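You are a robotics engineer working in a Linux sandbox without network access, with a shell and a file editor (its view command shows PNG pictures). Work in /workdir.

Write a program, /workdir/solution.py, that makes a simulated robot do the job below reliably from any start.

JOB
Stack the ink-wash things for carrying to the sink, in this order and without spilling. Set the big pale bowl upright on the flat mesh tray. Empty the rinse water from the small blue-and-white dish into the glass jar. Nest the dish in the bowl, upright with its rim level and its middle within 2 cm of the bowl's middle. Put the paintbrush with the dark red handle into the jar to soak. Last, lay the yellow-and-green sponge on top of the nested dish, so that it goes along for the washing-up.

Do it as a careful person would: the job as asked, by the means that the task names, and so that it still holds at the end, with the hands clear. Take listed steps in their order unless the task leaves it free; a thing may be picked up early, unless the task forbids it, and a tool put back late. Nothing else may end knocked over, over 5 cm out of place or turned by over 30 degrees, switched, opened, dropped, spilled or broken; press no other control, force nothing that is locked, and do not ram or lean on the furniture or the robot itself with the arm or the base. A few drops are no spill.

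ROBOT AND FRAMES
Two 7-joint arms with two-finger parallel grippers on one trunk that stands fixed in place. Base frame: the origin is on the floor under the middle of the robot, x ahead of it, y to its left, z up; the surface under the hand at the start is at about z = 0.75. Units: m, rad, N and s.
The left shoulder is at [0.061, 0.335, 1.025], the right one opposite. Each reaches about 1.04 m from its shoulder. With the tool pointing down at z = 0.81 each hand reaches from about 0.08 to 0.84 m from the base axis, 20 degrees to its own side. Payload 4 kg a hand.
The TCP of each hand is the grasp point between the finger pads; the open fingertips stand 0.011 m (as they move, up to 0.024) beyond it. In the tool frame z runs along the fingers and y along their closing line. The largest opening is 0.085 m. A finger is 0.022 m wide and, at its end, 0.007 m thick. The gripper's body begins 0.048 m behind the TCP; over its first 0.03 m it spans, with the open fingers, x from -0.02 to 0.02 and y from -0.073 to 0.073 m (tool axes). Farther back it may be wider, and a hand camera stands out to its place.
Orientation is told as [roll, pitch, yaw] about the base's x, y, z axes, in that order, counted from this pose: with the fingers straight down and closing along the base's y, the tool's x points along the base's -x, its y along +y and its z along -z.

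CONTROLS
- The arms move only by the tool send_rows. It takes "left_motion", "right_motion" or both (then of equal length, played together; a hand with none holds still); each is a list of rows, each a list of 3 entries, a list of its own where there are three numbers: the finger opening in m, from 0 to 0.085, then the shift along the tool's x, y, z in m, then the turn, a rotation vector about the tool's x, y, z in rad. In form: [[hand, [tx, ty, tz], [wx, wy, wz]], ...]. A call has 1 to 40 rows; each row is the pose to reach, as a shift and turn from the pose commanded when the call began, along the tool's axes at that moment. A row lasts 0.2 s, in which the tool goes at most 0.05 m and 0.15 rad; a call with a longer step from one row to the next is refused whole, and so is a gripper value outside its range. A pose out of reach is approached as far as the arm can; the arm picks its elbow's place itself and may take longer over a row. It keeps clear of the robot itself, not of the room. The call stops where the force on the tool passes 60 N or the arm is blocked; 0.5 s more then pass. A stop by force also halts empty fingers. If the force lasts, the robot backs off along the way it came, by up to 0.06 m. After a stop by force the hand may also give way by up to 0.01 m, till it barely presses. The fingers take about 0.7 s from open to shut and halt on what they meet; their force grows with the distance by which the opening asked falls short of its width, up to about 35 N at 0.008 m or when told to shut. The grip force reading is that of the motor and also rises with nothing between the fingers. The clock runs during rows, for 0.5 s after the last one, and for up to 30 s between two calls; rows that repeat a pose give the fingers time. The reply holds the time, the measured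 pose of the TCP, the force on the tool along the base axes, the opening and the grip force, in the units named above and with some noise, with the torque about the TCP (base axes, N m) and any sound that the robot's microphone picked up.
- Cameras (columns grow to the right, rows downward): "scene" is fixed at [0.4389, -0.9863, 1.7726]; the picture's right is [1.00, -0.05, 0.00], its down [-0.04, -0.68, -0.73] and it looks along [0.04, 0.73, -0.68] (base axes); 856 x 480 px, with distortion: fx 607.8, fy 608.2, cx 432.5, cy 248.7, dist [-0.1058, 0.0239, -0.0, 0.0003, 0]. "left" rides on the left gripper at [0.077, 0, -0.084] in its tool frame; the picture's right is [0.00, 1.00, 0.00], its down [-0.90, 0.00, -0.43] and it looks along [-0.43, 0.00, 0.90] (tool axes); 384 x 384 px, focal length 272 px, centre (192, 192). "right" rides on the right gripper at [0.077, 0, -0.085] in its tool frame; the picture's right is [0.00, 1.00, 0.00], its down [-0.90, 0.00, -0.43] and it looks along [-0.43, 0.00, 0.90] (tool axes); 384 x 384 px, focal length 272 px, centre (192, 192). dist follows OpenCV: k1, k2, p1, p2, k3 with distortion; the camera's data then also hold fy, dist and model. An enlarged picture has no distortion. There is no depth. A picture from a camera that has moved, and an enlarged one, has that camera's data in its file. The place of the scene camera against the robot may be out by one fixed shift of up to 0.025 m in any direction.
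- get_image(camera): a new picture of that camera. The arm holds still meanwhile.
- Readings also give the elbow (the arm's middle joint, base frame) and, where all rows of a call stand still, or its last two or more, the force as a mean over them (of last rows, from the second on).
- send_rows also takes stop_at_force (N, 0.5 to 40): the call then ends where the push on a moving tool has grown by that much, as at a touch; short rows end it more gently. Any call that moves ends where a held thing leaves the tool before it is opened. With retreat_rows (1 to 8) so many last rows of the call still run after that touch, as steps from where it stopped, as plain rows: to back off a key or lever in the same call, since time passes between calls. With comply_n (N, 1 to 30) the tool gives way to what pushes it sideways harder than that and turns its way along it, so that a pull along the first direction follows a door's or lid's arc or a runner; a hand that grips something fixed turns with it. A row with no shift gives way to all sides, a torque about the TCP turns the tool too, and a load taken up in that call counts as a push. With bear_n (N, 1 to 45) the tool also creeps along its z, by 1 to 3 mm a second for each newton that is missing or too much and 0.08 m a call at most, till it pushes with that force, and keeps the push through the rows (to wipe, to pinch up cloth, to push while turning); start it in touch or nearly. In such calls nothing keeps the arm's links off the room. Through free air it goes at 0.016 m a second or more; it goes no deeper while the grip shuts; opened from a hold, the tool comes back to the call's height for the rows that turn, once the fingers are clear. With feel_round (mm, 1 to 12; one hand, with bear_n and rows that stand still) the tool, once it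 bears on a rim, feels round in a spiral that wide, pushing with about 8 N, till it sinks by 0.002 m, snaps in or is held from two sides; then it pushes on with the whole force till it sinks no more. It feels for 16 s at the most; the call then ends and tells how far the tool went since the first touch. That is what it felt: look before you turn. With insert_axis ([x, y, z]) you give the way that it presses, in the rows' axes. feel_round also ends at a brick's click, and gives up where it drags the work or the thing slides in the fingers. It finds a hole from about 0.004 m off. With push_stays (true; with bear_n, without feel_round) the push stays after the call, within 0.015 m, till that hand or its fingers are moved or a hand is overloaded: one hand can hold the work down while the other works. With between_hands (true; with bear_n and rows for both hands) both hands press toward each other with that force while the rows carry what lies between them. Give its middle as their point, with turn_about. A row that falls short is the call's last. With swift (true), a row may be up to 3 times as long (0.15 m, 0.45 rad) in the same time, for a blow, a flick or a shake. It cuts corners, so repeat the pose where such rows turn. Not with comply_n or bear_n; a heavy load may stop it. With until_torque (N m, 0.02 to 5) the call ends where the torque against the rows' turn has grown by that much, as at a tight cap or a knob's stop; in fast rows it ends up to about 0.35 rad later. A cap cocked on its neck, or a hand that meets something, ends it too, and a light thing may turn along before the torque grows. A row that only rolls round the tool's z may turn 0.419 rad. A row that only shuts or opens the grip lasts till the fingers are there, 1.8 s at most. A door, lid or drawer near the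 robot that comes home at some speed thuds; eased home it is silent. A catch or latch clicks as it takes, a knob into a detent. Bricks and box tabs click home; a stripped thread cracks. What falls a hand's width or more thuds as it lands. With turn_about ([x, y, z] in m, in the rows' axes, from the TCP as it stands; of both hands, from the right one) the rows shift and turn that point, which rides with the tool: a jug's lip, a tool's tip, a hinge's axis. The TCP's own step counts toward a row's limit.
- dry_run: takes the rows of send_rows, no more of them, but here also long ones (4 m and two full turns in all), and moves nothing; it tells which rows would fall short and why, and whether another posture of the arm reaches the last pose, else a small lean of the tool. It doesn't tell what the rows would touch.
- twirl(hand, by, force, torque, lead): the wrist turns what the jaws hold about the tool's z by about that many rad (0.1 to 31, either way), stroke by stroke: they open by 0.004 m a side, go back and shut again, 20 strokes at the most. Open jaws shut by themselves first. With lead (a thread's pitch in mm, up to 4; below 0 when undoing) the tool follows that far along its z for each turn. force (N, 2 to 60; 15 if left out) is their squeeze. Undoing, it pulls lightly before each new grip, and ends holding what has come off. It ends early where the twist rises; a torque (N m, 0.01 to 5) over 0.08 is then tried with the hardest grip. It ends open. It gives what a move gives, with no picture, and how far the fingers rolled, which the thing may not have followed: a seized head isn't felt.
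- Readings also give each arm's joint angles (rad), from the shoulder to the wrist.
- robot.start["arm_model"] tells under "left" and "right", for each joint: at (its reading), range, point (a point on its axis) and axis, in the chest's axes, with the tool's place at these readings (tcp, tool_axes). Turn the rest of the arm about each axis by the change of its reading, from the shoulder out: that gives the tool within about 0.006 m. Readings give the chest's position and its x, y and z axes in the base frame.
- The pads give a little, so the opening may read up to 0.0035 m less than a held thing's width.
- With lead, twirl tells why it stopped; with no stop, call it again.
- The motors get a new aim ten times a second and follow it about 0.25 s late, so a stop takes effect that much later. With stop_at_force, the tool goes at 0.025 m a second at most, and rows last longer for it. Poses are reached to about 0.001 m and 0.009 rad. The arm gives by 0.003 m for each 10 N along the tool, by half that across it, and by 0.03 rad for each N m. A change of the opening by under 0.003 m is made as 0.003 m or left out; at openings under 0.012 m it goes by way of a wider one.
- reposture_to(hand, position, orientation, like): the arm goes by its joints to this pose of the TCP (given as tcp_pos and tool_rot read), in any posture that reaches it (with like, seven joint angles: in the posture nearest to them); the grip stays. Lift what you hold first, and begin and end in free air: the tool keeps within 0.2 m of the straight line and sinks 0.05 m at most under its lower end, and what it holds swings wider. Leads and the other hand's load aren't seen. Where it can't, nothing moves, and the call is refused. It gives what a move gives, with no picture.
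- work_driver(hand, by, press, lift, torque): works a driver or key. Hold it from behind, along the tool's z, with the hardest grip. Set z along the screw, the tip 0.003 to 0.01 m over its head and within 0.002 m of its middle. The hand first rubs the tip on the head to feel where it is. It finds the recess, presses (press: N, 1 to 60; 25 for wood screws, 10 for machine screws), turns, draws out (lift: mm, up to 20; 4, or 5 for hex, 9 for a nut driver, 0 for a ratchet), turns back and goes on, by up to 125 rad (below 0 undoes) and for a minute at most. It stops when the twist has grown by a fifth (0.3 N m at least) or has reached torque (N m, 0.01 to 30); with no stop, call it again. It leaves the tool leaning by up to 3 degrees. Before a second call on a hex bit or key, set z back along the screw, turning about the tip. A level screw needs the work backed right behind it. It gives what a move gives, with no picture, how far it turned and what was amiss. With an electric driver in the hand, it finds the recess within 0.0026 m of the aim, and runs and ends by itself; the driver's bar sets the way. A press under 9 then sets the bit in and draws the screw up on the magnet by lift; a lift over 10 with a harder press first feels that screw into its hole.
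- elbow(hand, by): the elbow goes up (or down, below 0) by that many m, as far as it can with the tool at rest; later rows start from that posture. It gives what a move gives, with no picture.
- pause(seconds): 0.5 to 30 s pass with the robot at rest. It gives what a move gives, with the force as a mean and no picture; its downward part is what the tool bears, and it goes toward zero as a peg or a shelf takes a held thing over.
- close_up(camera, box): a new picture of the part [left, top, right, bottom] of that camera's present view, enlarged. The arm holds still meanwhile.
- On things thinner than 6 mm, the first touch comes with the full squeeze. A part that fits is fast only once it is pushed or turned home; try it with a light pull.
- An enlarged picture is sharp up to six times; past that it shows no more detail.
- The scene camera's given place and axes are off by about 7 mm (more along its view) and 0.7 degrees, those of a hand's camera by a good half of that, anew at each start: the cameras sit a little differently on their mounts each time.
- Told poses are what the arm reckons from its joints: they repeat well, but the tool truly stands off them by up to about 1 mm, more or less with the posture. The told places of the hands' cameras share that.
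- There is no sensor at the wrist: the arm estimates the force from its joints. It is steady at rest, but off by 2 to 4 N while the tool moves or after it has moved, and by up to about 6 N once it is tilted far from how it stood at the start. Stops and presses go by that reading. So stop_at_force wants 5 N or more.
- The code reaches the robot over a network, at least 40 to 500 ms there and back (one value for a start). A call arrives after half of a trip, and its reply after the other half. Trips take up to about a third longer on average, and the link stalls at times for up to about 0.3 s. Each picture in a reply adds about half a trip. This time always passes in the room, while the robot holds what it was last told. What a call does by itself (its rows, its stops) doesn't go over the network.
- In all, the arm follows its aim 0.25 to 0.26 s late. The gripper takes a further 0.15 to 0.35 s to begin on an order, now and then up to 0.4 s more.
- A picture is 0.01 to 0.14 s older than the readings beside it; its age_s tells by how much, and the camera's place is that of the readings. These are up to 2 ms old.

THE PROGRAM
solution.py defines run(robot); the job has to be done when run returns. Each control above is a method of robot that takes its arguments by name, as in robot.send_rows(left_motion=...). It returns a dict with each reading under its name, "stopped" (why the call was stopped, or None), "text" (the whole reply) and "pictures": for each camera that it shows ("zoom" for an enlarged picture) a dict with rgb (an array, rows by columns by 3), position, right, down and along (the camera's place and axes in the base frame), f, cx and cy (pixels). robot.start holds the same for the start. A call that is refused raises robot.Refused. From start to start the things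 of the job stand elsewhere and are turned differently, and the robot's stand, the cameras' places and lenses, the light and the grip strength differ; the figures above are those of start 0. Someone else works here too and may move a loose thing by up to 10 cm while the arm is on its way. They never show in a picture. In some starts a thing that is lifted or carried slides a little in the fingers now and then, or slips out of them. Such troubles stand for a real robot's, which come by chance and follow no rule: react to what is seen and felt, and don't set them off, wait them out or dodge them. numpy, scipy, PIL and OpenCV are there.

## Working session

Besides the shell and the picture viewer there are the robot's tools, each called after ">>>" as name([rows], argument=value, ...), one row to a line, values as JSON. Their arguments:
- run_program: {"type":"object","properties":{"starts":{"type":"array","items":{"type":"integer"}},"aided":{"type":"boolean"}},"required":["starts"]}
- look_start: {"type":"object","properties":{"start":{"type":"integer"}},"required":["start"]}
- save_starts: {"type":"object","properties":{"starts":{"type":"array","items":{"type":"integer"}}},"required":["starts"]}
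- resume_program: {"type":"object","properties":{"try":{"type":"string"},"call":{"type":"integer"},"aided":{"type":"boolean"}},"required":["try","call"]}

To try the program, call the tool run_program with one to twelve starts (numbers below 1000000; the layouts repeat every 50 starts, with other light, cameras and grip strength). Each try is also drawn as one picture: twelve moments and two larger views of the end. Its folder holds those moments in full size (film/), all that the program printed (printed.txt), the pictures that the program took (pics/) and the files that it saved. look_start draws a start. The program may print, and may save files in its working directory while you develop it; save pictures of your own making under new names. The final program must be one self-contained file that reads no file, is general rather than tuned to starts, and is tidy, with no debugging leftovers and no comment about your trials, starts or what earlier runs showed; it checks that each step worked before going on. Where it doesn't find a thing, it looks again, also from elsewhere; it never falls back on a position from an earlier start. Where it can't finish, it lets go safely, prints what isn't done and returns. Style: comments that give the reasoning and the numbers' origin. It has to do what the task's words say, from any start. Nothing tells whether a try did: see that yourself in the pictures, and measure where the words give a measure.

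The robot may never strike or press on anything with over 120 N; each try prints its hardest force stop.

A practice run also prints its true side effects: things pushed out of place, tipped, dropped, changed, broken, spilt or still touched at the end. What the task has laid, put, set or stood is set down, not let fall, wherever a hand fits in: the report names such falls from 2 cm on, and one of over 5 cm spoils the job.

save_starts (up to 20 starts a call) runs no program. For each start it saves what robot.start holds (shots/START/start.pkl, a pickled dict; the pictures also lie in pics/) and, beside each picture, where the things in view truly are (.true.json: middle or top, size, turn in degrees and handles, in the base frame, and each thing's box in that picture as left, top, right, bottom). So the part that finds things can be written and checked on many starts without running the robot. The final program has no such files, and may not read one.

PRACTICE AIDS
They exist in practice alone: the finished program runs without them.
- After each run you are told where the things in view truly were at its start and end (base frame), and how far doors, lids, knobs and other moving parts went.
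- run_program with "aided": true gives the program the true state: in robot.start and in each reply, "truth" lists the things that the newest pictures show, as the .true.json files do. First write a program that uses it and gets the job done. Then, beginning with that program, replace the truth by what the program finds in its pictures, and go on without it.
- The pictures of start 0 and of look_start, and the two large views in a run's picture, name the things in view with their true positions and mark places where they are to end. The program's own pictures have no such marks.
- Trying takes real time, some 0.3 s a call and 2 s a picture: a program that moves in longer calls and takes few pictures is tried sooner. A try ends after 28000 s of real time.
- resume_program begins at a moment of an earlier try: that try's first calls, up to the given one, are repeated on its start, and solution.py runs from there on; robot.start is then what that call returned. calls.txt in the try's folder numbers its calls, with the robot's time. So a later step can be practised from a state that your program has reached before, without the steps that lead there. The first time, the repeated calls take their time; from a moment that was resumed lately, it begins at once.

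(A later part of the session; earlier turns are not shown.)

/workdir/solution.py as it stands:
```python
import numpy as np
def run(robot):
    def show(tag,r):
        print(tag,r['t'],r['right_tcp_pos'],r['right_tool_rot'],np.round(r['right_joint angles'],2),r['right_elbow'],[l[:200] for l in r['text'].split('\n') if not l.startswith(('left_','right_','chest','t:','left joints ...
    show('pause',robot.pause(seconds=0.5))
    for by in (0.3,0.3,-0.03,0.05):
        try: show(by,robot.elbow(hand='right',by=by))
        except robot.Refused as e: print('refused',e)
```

View /workdir/dev/m1.png

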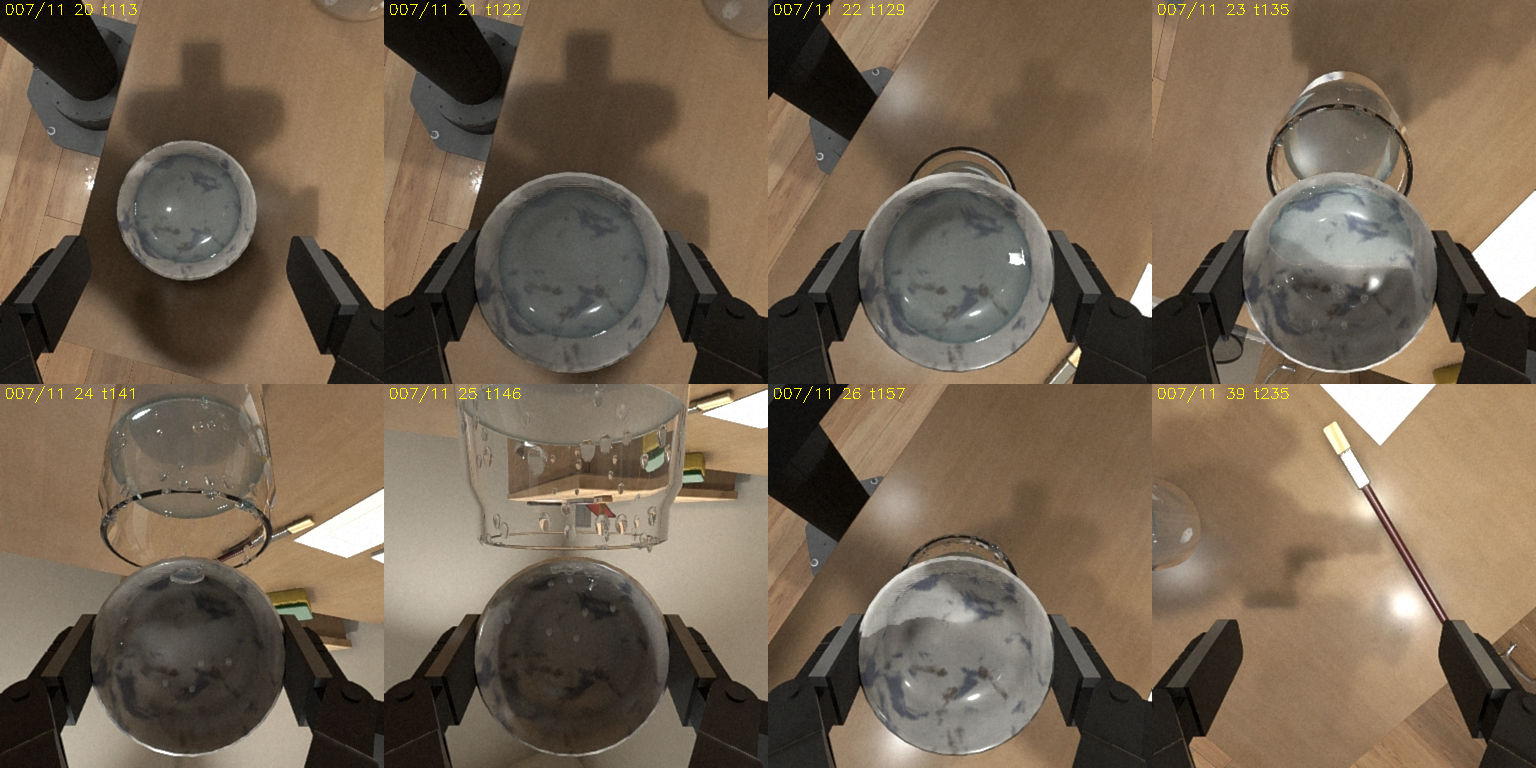

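```bash
cd /workdir && cat build.sh && cat src/a_head.py src/b_vision.py
```

```text
#!/bin/bash
# ./build.sh [dev]
cd /workdir
cat src/a_head.py src/b_vision.py src/c_motion.py src/d_job.py > dev/plain.py
if [ "$1" = dev ]; then cat dev/plain.py dev/tail.py > solution.py; else cp dev/plain.py solution.py; fi
python -c "import ast,sys; ast.parse(open('solution.py').read())" && wc -l solution.py
"""Stack the ink-wash things for carrying to the sink.

1. The left hand sets the bowl on the mesh tray.
2. The right hand empties the dish into the jar.
3. The dish is nested in the bowl.
4. The right hand stands the brush in the jar.
5. The sponge is laid on the dish.

The tray lies on the robot's left, the dish and the sponge on its right, often further apart than
one arm reaches. So the right hand puts them down where the bowl stood, and the left hand takes
them from there.

Things are found by their outlines in the hand cameras' pictures. Each is measured again just
before it is gripped, in the hand before it is put down, and where it lies after the hand has left.
Units are m, rad, N and s; places are in the base frame unless said otherwise.
"""
import itertools
from dataclasses import dataclass

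import cv2
import numpy as np
from scipy.optimize import least_squares
from scipy.spatial.transform import Rotation

# ------------------------------------------------------------------------------------------------
# Measures. Those of the things were taken from close-up pictures; those of the robot come from
# its description and its arm model.
# ------------------------------------------------------------------------------------------------
TABLE = 0.75
BOWL_RADIUS, BOWL_HEIGHT, BOWL_FLOOR = 0.079, 0.051, 0.004
BOWL_WALL, BOWL_FLARE = 0.005, 0.2          # the wall's thickness, and how far it leans outward
TRAY_LENGTH, TRAY_WIDTH, TRAY_HEIGHT = 0.150, 0.090, 0.017
DISH_RADIUS, DISH_HEIGHT = 0.0375, 0.027
JAR_RIM, JAR_RADIUS, JAR_HEIGHT, JAR_FLOOR = 0.0327, 0.037, 0.095, 0.004
BRUSH_LENGTH, HANDLE_LENGTH, HANDLE_RADIUS = 0.190, 0.137, 0.004
SPONGE_LENGTH, SPONGE_WIDTH, SPONGE_HEIGHT = 0.090, 0.060, 0.032
# Outer walls from the rim down: radius, height above the rim.
BOWL_PROFILE = np.array([(0.080, 0), (0.075, -0.025), (0.066, -0.042), (0.050, -BOWL_HEIGHT)])
DISH_PROFILE = np.array([(DISH_RADIUS, 0), (0.036, -0.009), (0.033, -0.019), (0.029, -0.024),
                         (0.022, -DISH_HEIGHT), (0, -DISH_HEIGHT)])

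OPEN = 0.085
WRIST = 0.3095               # from the TCP back to the wrist's bending joint
UPPER_ARM, FOREARM = 0.4208, 0.3143
SHOULDER = {"left": np.array([0.06, 0.33, 1.025]), "right": np.array([0.06, -0.33, 1.025])}
FINGERS_DOWN = np.diag([-1.0, 1.0, -1.0])    # the tool's axes at roll = pitch = yaw = 0
ORIGIN = np.zeros(3)
X, Y, Z = np.eye(3)


class Trouble(Exception):
    """Something did not go as planned; the step may be tried again."""


def require(condition, complaint):
    if not condition:
        raise Trouble(complaint)


# ------------------------------------------------------------------------------------------------
# Geometry
# ------------------------------------------------------------------------------------------------
def turn(vector):
    return Rotation.from_rotvec(vector).as_matrix()


def turn_vector(matrix):
    return Rotation.from_matrix(matrix).as_rotvec()


def heading(angle):
    return np.array([np.cos(angle), np.sin(angle), 0.0])


def bearing(vector):
    return np.arctan2(vector[1], vector[0])


def apart(a, b):
    """Distance seen from above."""
    return np.hypot(a[0] - b[0], a[1] - b[1])


def at_height(point, z):
    return np.array([point[0], point[1], z])


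@dataclass
class Pose:
    """A place p and axes R (as columns). pose @ other chains them; pose(points) maps points."""
    p: np.ndarray
    R: np.ndarray

    def __call__(self, points):
        return points @ self.R.T + self.p

    def __matmul__(self, other):
        return Pose(self(other.p), self.R @ other.R)

    def inverse(self):
        return Pose(-self.R.T @ self.p, self.R.T)

    def nudged(self, step):
        """Shifted by step[:3] and turned by step[3:], along its own axes."""
        return self @ Pose(step[:3], turn(step[3:]))

    def step_to(self, other):
        change = self.inverse() @ other
        return np.r_[change.p, turn_vector(change.R)]

    def gap_to(self, other):
        """The distance and the angle between two poses."""
        return np.linalg.norm(self.step_to(other).reshape(2, 3), axis=1)

    def shifted(self, by):
        return Pose(self.p + by, self.R)

    def backed_off(self, by):
        return self.shifted(-by * self.R[:, 2])

    @property
    def tilt(self):
        return np.arccos(np.clip(self.R[2, 2], -1, 1))


def level(point, yaw=0.0):
    return Pose(np.array(point, float), turn(yaw * Z))


def tool_axes(pitch, roll=0.0):
    """Fingers down and closing along y, with the camera on the side of +x; a pitch lifts the
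    camera's side."""
    return turn(roll * X) @ turn(-pitch * Y) @ np.diag([1.0, -1.0, -1.0])


def turns(count):
    return np.linspace(0, 2 * np.pi, count, endpoint=False)


def box(x, y, z):
    return np.array(list(itertools.product(x, y, z)), float)


def revolved(profile):
    return np.array([radius * heading(a) + z * Z for radius, z in profile for a in turns(24)])


def finger_hulls(opening):
    """Convex parts of the fingers in the tool frame, a little too large. The tips stand 0.024
    beyond the TCP when shut and swing back to 0.011 on links 0.057 long."""
    inner = opening / 2 - 0.002
    tip = 0.026 - 0.057 + np.sqrt(0.057 ** 2 - (opening / 2 - 0.006) ** 2)
    root = box((-0.017, 0.017), (inner, inner + 0.026), (tip - 0.042,))
    pad = np.vstack([box((-0.013, 0.016), (inner, inner + 0.014), (tip,)), root])
    links = np.vstack([root, box((-0.022, 0.022), (0.0, 0.075), (-0.07,))])
    return [part * (1, side, 1) for part in (pad, links) for side in (1, -1)]


# Points on the rest of the hand, in the tool frame: palm and wrist, camera, and the box opposite.
HAND_BODY = np.vstack([
    revolved([(0.046, -z) for z in (0.08, 0.13, 0.18, 0.24, 0.30)])[::2],
    box((0.06, 0.097), (-0.022, 0, 0.022), (-0.065, -0.11, -0.16)),
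    box((-0.062,), (-0.028, 0, 0.028), (-0.072, -0.125))])


# ------------------------------------------------------------------------------------------------
# Pictures
# ------------------------------------------------------------------------------------------------
def told_pose(picture):
    axes = np.column_stack([picture[name] for name in ("right", "down", "along")])
    return Pose(np.array(picture["position"]), turn(turn_vector(axes)))


class View:
    """A picture taken from `pose`. Its colours are given relative to that of the bare table,
    which undoes the camera's colour cast."""

    def __init__(self, picture, pose, table_colour):
        self.pose, self.focal = pose, picture["f"]
        self.centre = np.array([picture["cx"], picture["cy"]]) - 0.5   # pixel 0 spans 0 to 1
        # The offset of 10 keeps the grain of dark parts from counting as colour.
        smooth = cv2.GaussianBlur(picture["rgb"].astype(np.float32), (0, 0), 0.6)
        self.rgb = (smooth + 10) / np.float32(table_colour + 10)
        self.free = np.pad(np.ones(np.subtract(smooth.shape[:2], 4), np.uint8), 2)

    def project(self, points):
        local = self.pose.inverse()(points)
        flat = local[..., :2] / np.maximum(local[..., 2:], 0.005)
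        return np.clip(flat * self.focal + self.centre, -2e4, 2e4)

    def hide(self, hull):
        """Leave out the part of the picture that a convex body covers."""
        corners = cv2.convexHull(np.round(self.project(hull)).astype(np.int32))
        cv2.fillConvexPoly(self.free, corners, 0)
        cv2.polylines(self.free, [corners], True, 0, 3)

    def pixel_size(self, point):
        return np.linalg.norm(point - self.pose.p) / self.focal

    def sample(self, points):
        """The colours at a two-dimensional array of points, and which of them show."""
        pixels = self.project(points).astype(np.float32)
        colours = cv2.remap(self.rgb, pixels, None, cv2.INTER_LINEAR,
                            borderMode=cv2.BORDER_REPLICATE)
        return colours, cv2.remap(self.free, pixels, None, cv2.INTER_NEAREST) > 0

    def freest_ray(self):
        """The direction to the middle of the widest free part of the picture."""
        room = cv2.distanceTransform(self.free, cv2.DIST_L2, 5)
        pixel = np.argwhere(room > 0.95 * room.max()).mean(0)[::-1]
        return self.pose.R @ np.append((pixel - self.centre) / self.focal, 1)


def plan_grid(area, z, step):
    """Points of the level plane z over area = (least x, greatest x, least y, greatest y)."""
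    x, y = np.meshgrid(np.arange(area[0], area[1], step), np.arange(area[2], area[3], step),
                       indexing="ij")
    return np.dstack([x, y, np.full_like(x, z)])


def around(point, reach):
    return point[0] - reach, point[0] + reach, point[1] - reach, point[1] + reach


# ------------------------------------------------------------------------------------------------
# Outlines. A cue gets the colours inside, on and outside a supposed outline, and says how much
# they look like it; each is scaled so that a clear case gives 1 or more.
# ------------------------------------------------------------------------------------------------
def contrast(a, b):
    return 2 * (a - b) / (a + b)


def brightness(colour):
    return (colour[..., 0] + colour[..., 1] + colour[..., 2]) / 3


def paleness(colour):
    """0 on the brown table and in its shadows, about 0.7 on white or grey."""
    return contrast(colour[..., 2], colour[..., 0])


def greenness(colour):
    """0 on the table, 0.3 on white, about 1 on the sponge's top."""
    return contrast(colour[..., 1], colour[..., 0])


def redness(colour):
    """About 0 on brown, white and grey, 0.8 on the brush's handle."""
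    return contrast(colour[..., 0], colour[..., 1]) + contrast(colour[..., 2], colour[..., 1])


def unlikeness(a, b):
    return np.abs(contrast(brightness(a), brightness(b))) + np.abs(paleness(a) - paleness(b))


def pale_edge(inside, on, outside):
    return (contrast(inside[..., 2], outside[..., 2])
            + 0.5 * (paleness(inside) - paleness(outside))) / 0.45


def china_edge(inside, on, outside):
    """The dish's cream rim is paler than the table, and warmer than the blue-grey bowl."""
    warmer = np.minimum(contrast(inside[..., 0], outside[..., 0]), paleness(inside) - 0.1) / 0.2
    return np.maximum(pale_edge(inside, on, outside), warmer)


def pale_face(inside, on, outside):
    return paleness(on) / 0.35


def black_edge(inside, on, outside):
    return contrast(brightness(outside), brightness(inside)) / 0.3


def dark_line(inside, on, outside):
    return contrast(np.minimum(brightness(inside), brightness(outside)), brightness(on)) / 0.2


def steel_line(inside, on, outside):
    """Steel is greyer than the table, whether it mirrors light or dark; a shadow is not. The
    mesh inside the tray's rim is partly steel too, but never as bright as a white card."""
    greyer = paleness(on) - paleness(outside)
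    ridge = np.minimum(greyer, 0.5 * greyer + paleness(on) - paleness(inside))
    return np.minimum(ridge, 0.5 - contrast(brightness(inside), brightness(outside))) / 0.15


def green_edge(inside, on, outside):
    return (greenness(inside) - greenness(outside)) / 0.4


def red_line(inside, on, outside):
    """A dark red line on a plain ground. Purple pencils are bluer, and have gaudy neighbours."""
    ground = np.maximum(np.abs(redness(inside)), np.abs(redness(outside)))
    return np.minimum(redness(on) - ground, 0.8 - paleness(on)) / 0.3


def red_edge(inside, on, outside):
    return (redness(inside) - redness(outside)) / 0.3


def any_line(inside, on, outside):
    return np.minimum(unlikeness(on, inside), unlikeness(on, outside)) / 0.3


@dataclass
class Stretch:
    """Points of an outline in the thing's own frame, with its directions there. Colours are
    compared `gap` to either side, or 1.2 pixels where that is more."""
    points: np.ndarray
    normals: np.ndarray     # outward
    tangents: np.ndarray
    cue: object
    gap: float
    exact: bool             # whether the cue peaks sharply enough to measure by


def ring(radius, count, cue, gap, exact=True):
    normals = np.array([heading(a) for a in turns(count)])
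    return [Stretch(radius * normals, normals, np.cross(Z, normals), cue, gap, exact)]


def line(start, end, count, normal, cue, gap, exact=True):
    tangent = np.subtract(end, start) / np.linalg.norm(np.subtract(end, start))
    return [Stretch(np.linspace(start, end, count), np.tile(normal, (count, 1)),
                    np.tile(tangent, (count, 1)), cue, gap, exact)]


def rectangle(length, width, corner, cue, gap):
    a, b = length / 2, width / 2
    return [stretch for s in (1, -1) for stretch in
            line((corner - a, s * b, 0), (a - corner, s * b, 0), 18, s * Y, cue, gap)
            + line((s * a, corner - b, 0), (s * a, b - corner, 0), 12, s * X, cue, gap)]


@dataclass(eq=False)
class Shape:
    """How a thing looks. Its frame lies in the middle of its outline, with z up."""
    name: str
    outline: list
    slack: float              # how far a true edge may lie off the ideal one
    hull: np.ndarray = None   # corners of a convex body that holds it
    height: float = 0.0       # of the outline above what the thing stands on
    floors: tuple = (TABLE,)  # what it may stand on during the job
    yaws: tuple = (0.0,)      # the turns to try in a search


BOWL_INSIDE = TABLE + TRAY_HEIGHT + BOWL_FLOOR
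HANDLE_END, HANDLE_NECK = -BRUSH_LENGTH / 2, HANDLE_LENGTH - BRUSH_LENGTH / 2

# Bowl and dish are out of round by 1 mm and 0.5 mm. Blur makes them look 0.5 mm wider in radius,
# and the sponge 2 mm wider all round.
BOWL = Shape("bowl", ring(BOWL_RADIUS + 0.0005, 72, pale_edge, 0.001), 0.002,
             revolved(BOWL_PROFILE), BOWL_HEIGHT, (TABLE, TABLE + TRAY_HEIGHT))
DISH = Shape("dish", ring(DISH_RADIUS + 0.0005, 72, china_edge, 0.0007)
             + ring(DISH_RADIUS - 0.006, 24, pale_face, 0.001, exact=False), 0.0012,
             revolved(DISH_PROFILE), DISH_HEIGHT, (TABLE, BOWL_INSIDE))
JAR = Shape("jar", ring(JAR_RIM, 72, dark_line, 0.0025), 0.001,
            revolved([(JAR_RADIUS, 0), (JAR_RADIUS, -JAR_HEIGHT)]), JAR_HEIGHT - 0.001)
TRAY = Shape("tray", rectangle(TRAY_LENGTH, TRAY_WIDTH, 0.006, steel_line, 0.003), 0.0015,
             box((-0.5, 0.5), (-0.5, 0.5), (-1, 0)) * (TRAY_LENGTH, TRAY_WIDTH, TRAY_HEIGHT),
             TRAY_HEIGHT - 0.001, yaws=turns(72)[:36])
SPONGE = Shape("sponge", rectangle(SPONGE_LENGTH + 0.004, SPONGE_WIDTH + 0.004, 0.01, green_edge,
                                   0.001), 0.0025,
               box((-0.5, 0.5), (-0.5, 0.5), (-0.94, 0.06))
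               * (SPONGE_LENGTH, SPONGE_WIDTH, SPONGE_HEIGHT),
               0.94 * SPONGE_HEIGHT, (TABLE, BOWL_INSIDE + DISH_HEIGHT), turns(72)[:36])
# The brush's x points to the bristles. Its handle has a gleam down the middle, so it is measured
# by its sides and ends. Ferrule and bristles only tell which way round it lies.
BRUSH = Shape("brush",
              line((HANDLE_END + 0.005) * X, (HANDLE_NECK - 0.005) * X, 20, Y, red_line, 0.007,
                   exact=False)
              + [stretch for s in (1, -1) for stretch in
                 line((HANDLE_END + 0.008, s * 0.003, 0), (HANDLE_NECK - 0.008, s * 0.004, 0), 10,
                      s * Y, red_edge, 0.0015)]
              + line((HANDLE_END, -0.001, 0), (HANDLE_END, 0.001, 0), 3, -X, red_edge, 0.002)
              + line((HANDLE_NECK, -0.001, 0), (HANDLE_NECK, 0.001, 0), 3, X, red_edge, 0.002)
              + line((HANDLE_NECK + 0.006) * X, (BRUSH_LENGTH / 2 - 0.005) * X, 12, Y, any_line,
                     0.010, exact=False), 0.0015,
              box(np.linspace(-0.5, 0.5, 9) * BRUSH_LENGTH, (-0.006, 0.006), (-0.004, 0.004)),
              HANDLE_RADIUS, yaws=turns(90))
# The black pads of the open fingers as their own camera sees them, in the tool frame.
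PADS = Shape("pads", [
    stretch for y in (0.0426, -0.0426) for stretch in
    line((-0.004, y, 0.011), (0.007, y, 0.011), 20, Z, black_edge, 0.001)
    + line((0.0135, y, 0.002), (0.0135, y, -0.012), 10, X, black_edge, 0.0015)
    + line((-0.0101, y, 0.004), (-0.0101, y, -0.012), 10, -X, black_edge, 0.0015)], 0.0006)


def search(view, shape, area, z):
    """Up to three likely level poses of a shape at height z with its middle in `area`."""
    step = 0.002
    border = int(np.linalg.norm(shape.hull[:, :2], axis=1).max() / step) + 3
    grid = plan_grid(np.add(area, step * border * np.array([-1, 1, -1, 1])), z, step)
    colours, seen = view.sample(grid)
    seen = cv2.erode(seen.astype(np.uint8), np.ones((5, 5), np.uint8)).astype(np.float32)
    rows, columns = seen.shape[0] - 2 * border, seen.shape[1] - 2 * border
    answers = {}

    def answer(stretch, normal):
        """The cue at every cell, for outlines that face this way (to the nearest 15 degrees)."""
        key = stretch.cue, round(bearing(normal) / (np.pi / 12)) % 24
        if key not in answers:
            dx, dy, _ = heading(key[1] * np.pi / 12) * max(stretch.gap, 0.003) / step
            inside, outside = (
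                cv2.warpAffine(colours, np.float32([[1, 0, s * dy], [0, 1, s * dx]]),
                               seen.shape[::-1], borderMode=cv2.BORDER_REPLICATE) for s in (1, -1))
            cue = np.clip(stretch.cue(inside, colours, outside), -0.3, 1)
            # A line may pass between two cells; each takes on most of its neighbours' answer.
            answers[key] = seen * (0.7 * cv2.dilate(cue, np.ones((3, 3), np.uint8)) + 0.3 * cue)
        return answers[key]

    best, best_yaw = np.zeros((2, rows, columns), np.float32)
    points = sum(len(stretch.points) for stretch in shape.outline)
    for yaw in shape.yaws:
        total, shown = np.zeros((2, rows, columns), np.float32)
        axes = turn(yaw * Z)
        for stretch in shape.outline:
            cells = np.round(stretch.points @ axes.T / step).astype(int) + border
            for (i, j, _), normal in zip(cells, stretch.normals @ axes.T):
                total += answer(stretch, normal)[i:i + rows, j:j + columns]
                shown += seen[i:i + rows, j:j + columns]
        score = total / (0.75 * shown + 0.25 * points)     # a hidden part counts a little against
        best_yaw[score > best] = yaw
        best = np.maximum(best, score)
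    poses = []
    while len(poses) < 3 and best.max() > 0.3:
        i, j = np.unravel_index(best.argmax(), best.shape)
        poses.append(level(grid[i + border, j + border], best_yaw[i, j]))
        cv2.circle(best, (int(j), int(i)), int(0.025 / step), 0, -1)
    return poses


@dataclass
class Sighting:
    pose: Pose
    match: float      # the share of the outline in view that looks as it should
    shown: float      # the share of the outline that is in view

    @property
    def worth(self):
        return self.match * (0.4 + 0.6 * self.shown)


def trace(view, stretch, pose, reach):
    """Look along each normal, up to `reach` either way, for where the cue peaks. Gives the
    peaks' offsets, their strengths, and which points are in view."""
    pixel = view.pixel_size(pose.p)
    step = min(0.0005, pixel / 2)
    gap = int(round(max(stretch.gap, 1.2 * pixel) / step))
    span = int(reach / step) + 1
    offsets = step * np.arange(-span - gap, span + gap + 1)
    points = stretch.points[:, None] + offsets[:, None] * stretch.normals[:, None]
    sideways = stretch.tangents[:, None] * min(0.001, pixel)
    samples = [view.sample(pose(points + side * sideways)) for side in (-1, 0, 1)]
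    colours, seen = sum(colours for colours, _ in samples) / 3, samples[1][1]
    cue = stretch.cue(colours[:, :-2 * gap], colours[:, gap:-gap], colours[:, 2 * gap:])
    usable = seen[:, :-2 * gap] & seen[:, 2 * gap:]
    cue, offsets = np.where(usable, cue, -1), offsets[gap:-gap]
    # Of two like peaks the nearer wins; its place is the middle of its upper part.
    peak = (cue * (1 - 0.3 * (offsets / reach) ** 2)).argmax(1)
    strength = cue[np.arange(len(cue)), peak]
    close = np.abs(np.arange(len(offsets)) - peak[:, None]) <= gap + 1
    weight = np.maximum(cue - 0.6 * strength[:, None], 1e-6) * close
    return weight @ offsets / weight.sum(1), strength, usable[:, span]


# How far a fit may expect a pose to differ from its guess: along x, y, z, and turned about them.
# One view tells little of height and tilt; two views from different places tell all.
ONE_VIEW = np.array([0.02, 0.02, 0.004, 0, 0, 0.3])
TWO_VIEWS = np.array([0.02, 0.02, 0.02, 0.2, 0.2, 0.3])
IN_PLACE = np.array([0.005, 0.005, 0, 0, 0, 0.03])


def fit(views, shape, guess, freedom, reaches=(0.007, 0.004, 0.003)):
    """Move a guessed pose till the shape's outline lies on the edges in the views."""
    free = freedom > 0
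    scaled = np.zeros(free.sum())

    def pose_at(values):
        step = np.zeros(6)
        step[free] = values * freedom[free]
        return guess.nudged(step)

    for reach in reaches:
        pose, edges = pose_at(scaled), []
        for view, stretch in itertools.product(views, shape.outline):
            offset, strength, seen = trace(view, stretch, pose, reach)
            use = seen & (strength > 0.3)
            if stretch.exact and use.any():
                points = stretch.points[use]
                found = view.project(pose(points + offset[use, None] * stretch.normals[use]))
                along = view.project(pose(points + 0.001 * stretch.tangents[use]))
                along = along - view.project(pose(points))
                across = along[:, ::-1] * (1, -1) / (np.linalg.norm(along, axis=1)[:, None] + 1e-9)
                weight = np.minimum(strength[use], 1) * view.pixel_size(pose.p) / shape.slack
                edges.append((view, points, found, across * weight[:, None]))

        def misfit(values):
            pose = pose_at(values)
            gaps = [((view.project(pose(points)) - found) * across).sum(1)
                    for view, points, found, across in edges]
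            return np.concatenate(gaps + [values / 2])

        scaled = least_squares(misfit, scaled, loss="cauchy", max_nfev=15).x

    pose, good, shown = pose_at(scaled), [], []
    for view, stretch in itertools.product(views, shape.outline):
        offset, strength, seen = trace(view, stretch, pose, 0.004)
        slack = max(shape.slack, 0.7 * view.pixel_size(pose.p)) if stretch.exact else np.inf
        good.extend(seen * np.clip(strength, 0, 1) * (np.abs(offset) < slack))
        shown.extend(seen)
    return Sighting(pose, sum(good) / max(sum(shown), 1), float(np.mean(shown)))


def best_of(sightings):
    return max(sightings, key=lambda sighting: sighting.worth, default=Sighting(None, 0.0, 0.0))


def spot(view, shape, area):
    """The best sighting of a thing that stands level somewhere in `area`."""
    return best_of(fit([view], shape, pose, ONE_VIEW) for floor in shape.floors
                   for pose in search(view, shape, area, floor + shape.height))
```

```bash
cd /workdir && cat src/c_motion.py
```

```text
# ------------------------------------------------------------------------------------------------
# Room to move: the arm's joints, and what stands on the table
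# ------------------------------------------------------------------------------------------------
def arm_posture(side, tool):
    """The seven joint angles for a pose of the tool, with the elbow up."""
    span = tool(-WRIST * Z) - SHOULDER[side]
    length, way, fingers = np.linalg.norm(span), bearing(span), tool.R[:, 2]

    def corner(a, b):
        return np.arccos(np.clip((a * a + length ** 2 - b * b) / (2 * a * length), -1, 1))

    def angle(a, b, about):
        return np.arctan2(np.linalg.det([a, b, about]), a @ b)

    upper = np.arcsin(span[2] / length) + corner(UPPER_ARM, FOREARM)
    lower = np.arcsin(span[2] / length) - corner(FOREARM, UPPER_ARM)
    forearm = np.cos(lower) * heading(way) + np.sin(lower) * Z
    hinge = np.cross(forearm, fingers)
    sense = 1 if side == "left" else -1       # the arms' turning joints count opposite ways
    return np.array([-sense * way, np.pi / 2 - upper, 0, upper - lower,
                     sense * angle(heading(way + np.pi / 2), hinge, forearm),
                     np.arccos(np.clip(forearm @ fingers, -1, 1)),
                     sense * angle(hinge, -tool.R[:, 1], fingers)])


def strain(side, tool):
    """How awkward a pose is for the arm: 0 well inside its range, about 1 at an end of it, and
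    far more beyond. Each margin is divided by as much of it as is comfortable."""
    joints, wrist = arm_posture(side, tool), tool(-WRIST * Z)
    length = np.linalg.norm(wrist - SHOULDER[side])
    margins = np.array([
        (UPPER_ARM + FOREARM - 0.002 - length) / 0.05,
        (length - 0.25) / 0.08,                       # the elbow bends by 2.53 at most
        (joints[1] + 0.5) / 0.7,                      # an upright upper arm lets the shoulder spin
        (joints[5] - 0.1) / 0.6,                      # a straight wrist does the same to the hand
        (2.0 - joints[5]) / 0.3,
        (2.4 - abs(joints[4])) / 0.9,
        (2.9 - abs(joints[6])) / 1.0,
        (min(apart(point, post) for point in (wrist, tool.p)      # the trunk and the arms' feet
             for post in (ORIGIN, *SHOULDER.values())) - 0.13) / 0.08])
    return (np.maximum(1 - margins, 0) ** 2).sum() + 30 * np.maximum(-margins, 0).sum()


# Bottles and boxes stand along the table's far edge, and a higher table on the robot's right.
CLUTTER = [box((0.97, 1.2), (-1, 1), (0.90,)), box((0.45, 1.2), (-1, -0.48), (0.88,))]
# Cards, pens and a sketchbook up to 0.021 thick lie about. Whatever travels passes over them.
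CRUISE = TABLE + 0.03
SAG = 0.02      # how far a load can slide down before it leaves the pads


class Terrain:
    """A map of the heights of the things that the hand must not touch."""
    CELL = 0.005

    def __init__(self, hulls):
        self.tops = {0: np.zeros((240, 400), np.float32)}     # by how far the things are widened
        for hull in sorted(CLUTTER + hulls, key=lambda hull: hull[:, 2].max()):
            corners = cv2.convexHull(self.cells(hull)[:, ::-1].astype(np.int32))
            cv2.fillConvexPoly(self.tops[0], corners, float(hull[:, 2].max()))

    def cells(self, points):
        cells = np.round((points[:, :2] - (0, -1)) / self.CELL).astype(int)
        return np.clip(cells, 0, np.subtract(self.tops[0].shape, 1))

    def depth(self, points, margin):
        """How far the points have to rise to pass everything within `margin` of them."""
        if margin not in self.tops:
            size = 2 * round(margin / self.CELL) + 1
            disc = cv2.getStructuringElement(cv2.MORPH_ELLIPSE, (size, size))
            self.tops[margin] = cv2.dilate(self.tops[0], disc)
        tops = self.tops[margin][tuple(self.cells(points).T)]
        return (tops + min(margin, 0.015) - points[:, 2]).max()

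    def crowding(self, points):
        """A cost on the scale of `strain` for coming near things."""
        return sum(cost * (self.depth(points, margin) > 0)
                   for margin, cost in ((0.005, 4), (0.015, 1.5), (0.03, 0.5), (0.05, 0.2)))


# ------------------------------------------------------------------------------------------------
# Grips
# ------------------------------------------------------------------------------------------------
@dataclass(eq=False)
class Grip:
    """A way to hold a thing. In the thing's frame the fingers close along y."""
    shape: Shape
    poses: list         # of (cost, pose of the tool in the thing's frame)
    like_turns: int     # how many turns of the thing about its z serve equally well
    ready: float        # the opening on the way in and out
    shut: float         # the opening asked for to hold it
    least: float        # the opening reads more than this while it is held
    slide: tuple = ()   # how it can shift in the fingers, if the camera sees enough to tell


def grip_pose(point, pitch, roll=0.0, depth=0.0):
    return Pose(np.array(point, float), tool_axes(pitch, roll)).backed_off(-depth)


# The bowl is too wide for the hand, so its wall is pinched, with the pads along the wall's slope.
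BOWL_GRIP = Grip(BOWL, [
    (4 * pitch ** 2, grip_pose(s * (BOWL_RADIUS - BOWL_WALL / 2) * Y, pitch, -s * BOWL_FLARE, 0.007))
    for s in (1, -1) for pitch in (0, 0.25)],
    24, 0.035, 0.0, 0.002)
# The dish is taken across, with its rim on the middle of the pads.
DISH_GRIP = Grip(DISH, [
    (4 * (pitch - 0.25) ** 2, grip_pose(-0.004 * Z, pitch)) for pitch in (0.1, 0.25, 0.4)],
    24, OPEN, 0.06, 0.068, (0.008, 0.001, 0.008, 0.02, 0.15, 0))
# For pouring the hand starts leaning back, so that it ends above the level and clear of the table.
POURING_GRIP = Grip(DISH, [(0, grip_pose(-0.004 * Z, 0.45))],
                    24, OPEN, 0.06, 0.068, DISH_GRIP.slide)
# The brush is pinched with the very tips, 0.055 from its end, so that the fingers stay above the
# jar. The camera on the bristles' side sees both ends of the handle. A roll lifts one fingertip
# off the table, so it is only for a brush that is otherwise out of reach.
BRUSH_GRIP = Grip(BRUSH, [
    (3 * (pitch - 0.25) ** 2 + 20 * roll ** 2 + 20 * abs(x + 0.04),
     grip_pose(x * X, pitch, roll, -0.022))
    for x in (-0.04, -0.06, -0.02) for pitch in (-0.25, 0, 0.25, 0.45)
    for roll in np.arange(-0.44, 0.45, 0.04)],
    1, 0.03, 0.0, 0.003, (0.01, 0.001, 0.002, 0, 0.15, 0.02))
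# The sponge is squashed by a fifth of its width, which takes about 7 N.
SPONGE_GRIP = Grip(SPONGE, [
    (2 * (pitch - 0.2) ** 2 + 10 * roll ** 2, grip_pose((0.015 * abs(roll) - 0.006) * Z, pitch, roll))
    for pitch in (-0.4, -0.2, 0, 0.2, 0.4, 0.55) for roll in np.arange(-0.4, 0.41, 0.1)],
    2, OPEN, 0.046, 0.0475, (0.01, 0.003, 0.008, 0.15, 0.15, 0.05))


# ------------------------------------------------------------------------------------------------
# A hand
# ------------------------------------------------------------------------------------------------
# Paces, as the longest shift and turn of a row (0.2 s).
BRISK, CAREFUL, BRIMFUL, FEELING = (0.045, 0.11), (0.025, 0.09), (0.012, 0.05), (0.004, 0.02)
TOUCH = 5     # the least stop force that the noise of the force reading allows


class Hand:
    """One arm with its gripper and camera."""

    def __init__(self, robot, side):
        self.robot, self.side = robot, side
        self.read(robot.start)
        self.asked = OPEN
        self.grip = self.in_hand = None      # how it holds a thing, and its pose in the tool frame
        self.source = None                   # where it picked that thing up
        self.avoid = []                      # poses that the arm has failed to reach
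        picture = robot.start["pictures"][side]
        self.told_mount = self.mount = self.pose.inverse() @ told_pose(picture)
        self.table_colour = np.median(picture["rgb"], axis=(0, 1))
        self.sight = self.view(picture)      # the latest view, for the part of it that is free
        # At rest it stands high up, in front of its own shoulder and out of the other's way.
        outward = np.sign(SHOULDER[side][1])
        self.resting = Pose(np.array([0.46, 0.47 * outward, 1.03]), tool_axes(0.1))

    def read(self, reply):
        axes = Rotation.from_euler("xyz", reply[f"{self.side}_tool_rot"]).as_matrix()
        self.pose = Pose(np.array(reply[f"{self.side}_tcp_pos"]), axes @ FINGERS_DOWN)
        self.opening = reply[f"{self.side}_opening"]
        self.joints = np.array(reply[f"{self.side}_joint angles"])

    @property
    def load(self):
        """The pose of the held thing."""
        return self.pose @ self.in_hand

    def holding_at(self, poses):
        """The poses of the tool that put the held thing at these poses."""
        return [pose @ self.in_hand.inverse() for pose in poses]

    def points(self, opening):
        """Points on the hand and its load, in the tool frame."""
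        load = [self.in_hand(self.grip.shape.hull)] if self.grip else []
        return np.vstack([HAND_BODY, *finger_hulls(opening), *load])

    # Seeing

    def snap(self):
        return self.robot.get_image(camera=self.side)["pictures"][self.side]

    def view(self, picture):
        """The view in a picture, without the fingers. The picture's own data say best where the
        tool stood, since the arm still settles a little after a move."""
        self.pose = told_pose(picture) @ self.told_mount.inverse()
        view = View(picture, self.pose @ self.mount, self.table_colour)
        for hull in finger_hulls(self.opening):
            view.hide(self.pose(hull))
        return view

    def look(self):
        """A new view. A held thing is measured in it, and then left out of it."""
        self.sight = view = self.view(self.snap())
        if self.grip:
            seen = self.grip.slide and self.measure_load(view)
            # The sponge gives too much for the opening alone to tell.
            if self.opening < self.grip.least and not (seen and self.grip.shape is SPONGE):
                raise Slipped(self)
            view.hide(self.load(self.grip.shape.hull))
        return view

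    def measure_load(self, view):
        """Note how the held thing sits in the fingers; says whether it was seen. It has most
        likely stayed as it was, so any other pose has to fit the better the more it differs."""
        shape, slide, was = self.grip.shape, np.array(self.grip.slide), self.load
        guesses = [was.shifted(-drop * Z).nudged(tilt * np.eye(6)[4])
                   for drop in (0, 0.01, SAG) for tilt in (0, -0.25, 0.25)]
        sightings = [fit([view], shape, guess, slide, (0.005, 0.003)) for guess in guesses]
        found = max(sightings, key=lambda sighting: sighting.worth - (
            was.gap_to(sighting.pose) @ (6, 0.4) + 15 * max(sighting.pose.p[2] - was.p[2], 0)))
        if found.match > 0.5:
            self.in_hand = self.pose.inverse() @ found.pose
        return found.match > 0.5

    def calibrate(self, pictures):
        """Learn the table's colour and the camera's true place from pictures of the table."""
        self.table_colour = np.median([picture["rgb"][:192] for picture in pictures], axis=(0, 1, 2))
        # The camera sits some 4 mm off its told place. The open fingers show by how much: they
        # stay put in all pictures, while the mean blurs whatever lies behind them.
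        mean = dict(pictures[0], rgb=np.mean([picture["rgb"] for picture in pictures], axis=0))
        view = View(mean, self.told_mount, self.table_colour)
        for shift in itertools.product((0, -0.006, 0.006), repeat=3):
            found = fit([view], PADS, level(shift), np.array([0.01, 0.01, 0.01, 0, 0, 0]),
                        (0.008, 0.006, 0.004, 0.002))
            if found.match > 0.75:
                self.mount = found.pose.inverse() @ self.told_mount
                return
        raise Trouble(f"the {self.side} camera does not see its fingers clearly")

    def would_see(self, tool, points):
        """The share of the points that would be in view with the tool at another pose."""
        same_view = self.sight.pose @ (tool @ self.mount).inverse()
        return self.sight.sample(same_view(points)[None])[1].mean()

    # Choosing

    def choose(self, options, terrain, opening):
        """The index of the best option. Each is a cost and the poses that the tool has to take."""
        points, costs = self.points(opening), []
        for cost, poses in options:
            cost += max(strain(self.side, pose) for pose in poses)
            if cost < min(costs, default=np.inf):
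                cost += max(terrain.crowding(pose(points))
                            + 4 * (pose(HAND_BODY)[:, 2].min() < CRUISE) for pose in poses)
                cost += 0.1 * abs(arm_posture(self.side, poses[0])[6] - self.joints[6])
                cost += 2 * sum((pose.gap_to(bad) < (0.04, 0.4)).all()
                                for pose in poses for bad in self.avoid)
            costs.append(cost)
        require(min(costs) < 20, f"the {self.side} hand cannot get there")
        return int(np.argmin(costs))

    def viewpoints(self, point, height, terrain, spread=0.0):
        """Two poses, `spread` apart, from which the camera sees a point from about that height,
        in the freest part of its picture. A load stays level; an empty hand looks straight down,
        or aslant where the arm is too short for that."""
        if self.grip:
            ray = self.mount.R @ self.sight.pose.R.T @ self.sight.freest_ray()
            axes, slants = self.in_hand.R.T, (0,)
        else:
            axes, slants = tool_axes(0.28), (0, 0.2, 0.4)
            ray = axes.T @ -Z
        outward = heading(bearing(point - SHOULDER[self.side]))
        options = []
        for yaw, slant, extra in itertools.product(turns(24), slants, (0, 0.05)):
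            R = turn(slant * np.cross(outward, Z)) @ turn(yaw * Z) @ axes
            tool = Pose(point - R @ (self.mount.p + ray * (height + extra) / -(axes @ ray)[2]), R)
            options.append((3 * slant + 10 * extra,
                            [tool.shifted(s * spread / 2 * R[:, 1]) for s in (-1, 1)]))
        return options[self.choose(options, terrain, self.asked)][1]

    # Moving

    def rows(self, poses):
        steps = [self.pose.step_to(pose) for pose in poses]
        return {f"{self.side}_motion": [[self.asked, step[:3].tolist(), step[3:].tolist()]
                                        for step in steps]}

    def check_reach(self, poses):
        """Ask the robot, before a move that must not end halfway."""
        if "fall short" in self.robot.dry_run(**self.rows(poses))["text"]:
            self.avoid.append(poses[0])
            raise Trouble(f"the {self.side} arm would fall short")

    def follow(self, poses, pace, **stops):
        """Move through the poses, starting and ending gently. Says whether a touch ended it."""

        def efforts(path):
            return np.cumsum([0] + [max(*a.gap_to(b) / pace, 1e-6)
                                    for a, b in itertools.pairwise(path)])

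        # Easing takes half as many rows again, so 25 rows' worth fit into a call of 40.
        goal, calls = poses[-1], int(efforts([self.pose] + poses)[-1] / 23) + 1
        for calls_left in range(calls, 0, -1):
            path = [self.pose] + poses
            effort = efforts(path)
            share = min(effort[-1] / calls_left, 25)
            u = np.linspace(0, 1, int(1.5 * share) + 3)[1:]
            marks = np.interp(share * u * u * (3 - 2 * u), effort, range(len(path)))
            stages = []
            for mark in [*marks, marks[-1]]:
                i = min(int(mark), len(path) - 2)
                stages.append(path[i].nudged((mark - i) * path[i].step_to(path[i + 1])))
            reply = self.robot.send_rows(**self.rows(stages), **stops)
            self.read(reply)
            if reply["stopped"]:
                if self.grip:
                    self.look()
                require(stops, f"the {self.side} hand was stopped: {reply['stopped']}")
                return True
            poses = poses[int(marks[-1]):] or [goal]
        if (self.pose.gap_to(goal) > (0.008, 0.05)).any():
            self.avoid.append(goal)
            raise Trouble(f"the {self.side} arm fell short")
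        return False

    def travel(self, goal, terrain, pace=BRISK):
        """Go to a pose, over whatever is in the way but no higher. A level load stays level."""
        pivot = self.in_hand if self.grip else level(ORIGIN)
        start, end = self.pose @ pivot, goal @ pivot
        change = end.R @ start.R.T
        yaw = np.arctan2(change[1, 0] - change[0, 1], change[0, 0] + change[1, 1])
        lean = turn_vector(turn(-yaw * Z) @ change)
        # The hand turns the short or the long way round, as its last joint allows, and may bend
        # its way toward the middle of the arm's range.
        middle = (start.p + end.p) / 2 - SHOULDER[self.side]
        inward = 0.5 * heading(bearing(middle)) - at_height(middle, 0)
        routes = []
        for way, bend in itertools.product((yaw, yaw - 2 * np.pi * np.sign(yaw)), (0, 0.3, 0.7)):
            route = [Pose(start.p + u * (end.p - start.p) + 4 * u * (1 - u) * bend * inward,
                          turn(u * way * Z) @ turn(u * lean) @ start.R) @ pivot.inverse()
                     for u in np.linspace(0, 1, 31)]
            cost = max(strain(self.side, pose) for pose in route) + bend + 0.1 * abs(way)
            routes.append((cost, route))
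        route = min(routes, key=lambda option: option[0])[1]
        # A load is kept low, in case it slips; an empty hand can afford a wider berth.
        points = self.points(max(self.asked, self.opening))
        margin, sag = (0.03, SAG / 2) if self.grip else (0.06, 0)
        need = np.array([max(terrain.depth(pose(points), margin) + sag,
                             CRUISE - pose(points)[:, 2].min(), 0) for pose in route])
        order = np.arange(len(route))
        lift = (need - 0.02 * np.abs(order - order[:, None])).max(1)
        self.follow([pose.shifted(up * Z) for pose, up in zip(route, lift)] + [goal], pace)

    def swing_to(self, pose):
        """Go by the joints to a pose high above the table, into the posture that `strain` reckons
        with. Rows let the shoulder and the last joint wind up toward their ends."""
        self.read(self.robot.reposture_to(
            hand=self.side, position=pose.p.tolist(), like=arm_posture(self.side, pose).tolist(),
            orientation=Rotation.from_matrix(pose.R @ FINGERS_DOWN).as_euler("xyz").tolist()))

    def rest(self, terrain):
        if self.pose.gap_to(self.resting)[0] > 0.02:
            self.travel(self.resting, terrain)
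            if np.abs(self.joints - arm_posture(self.side, self.pose)).max() > 1:
                self.swing_to(self.resting)

    def set_fingers(self, opening):
        self.asked = opening
        self.read(self.robot.send_rows(**self.rows([self.pose] * 3)))

    def let_go(self):
        grip, self.grip = self.grip, None
        self.set_fingers(grip.ready)
        self.follow([self.pose.backed_off(0.06)], CAREFUL)
        self.asked = OPEN


class Slipped(Trouble):
    def __init__(self, hand):
        super().__init__(f"the {hand.grip.shape.name} is not in the {hand.side} hand")
        self.hand = hand
```

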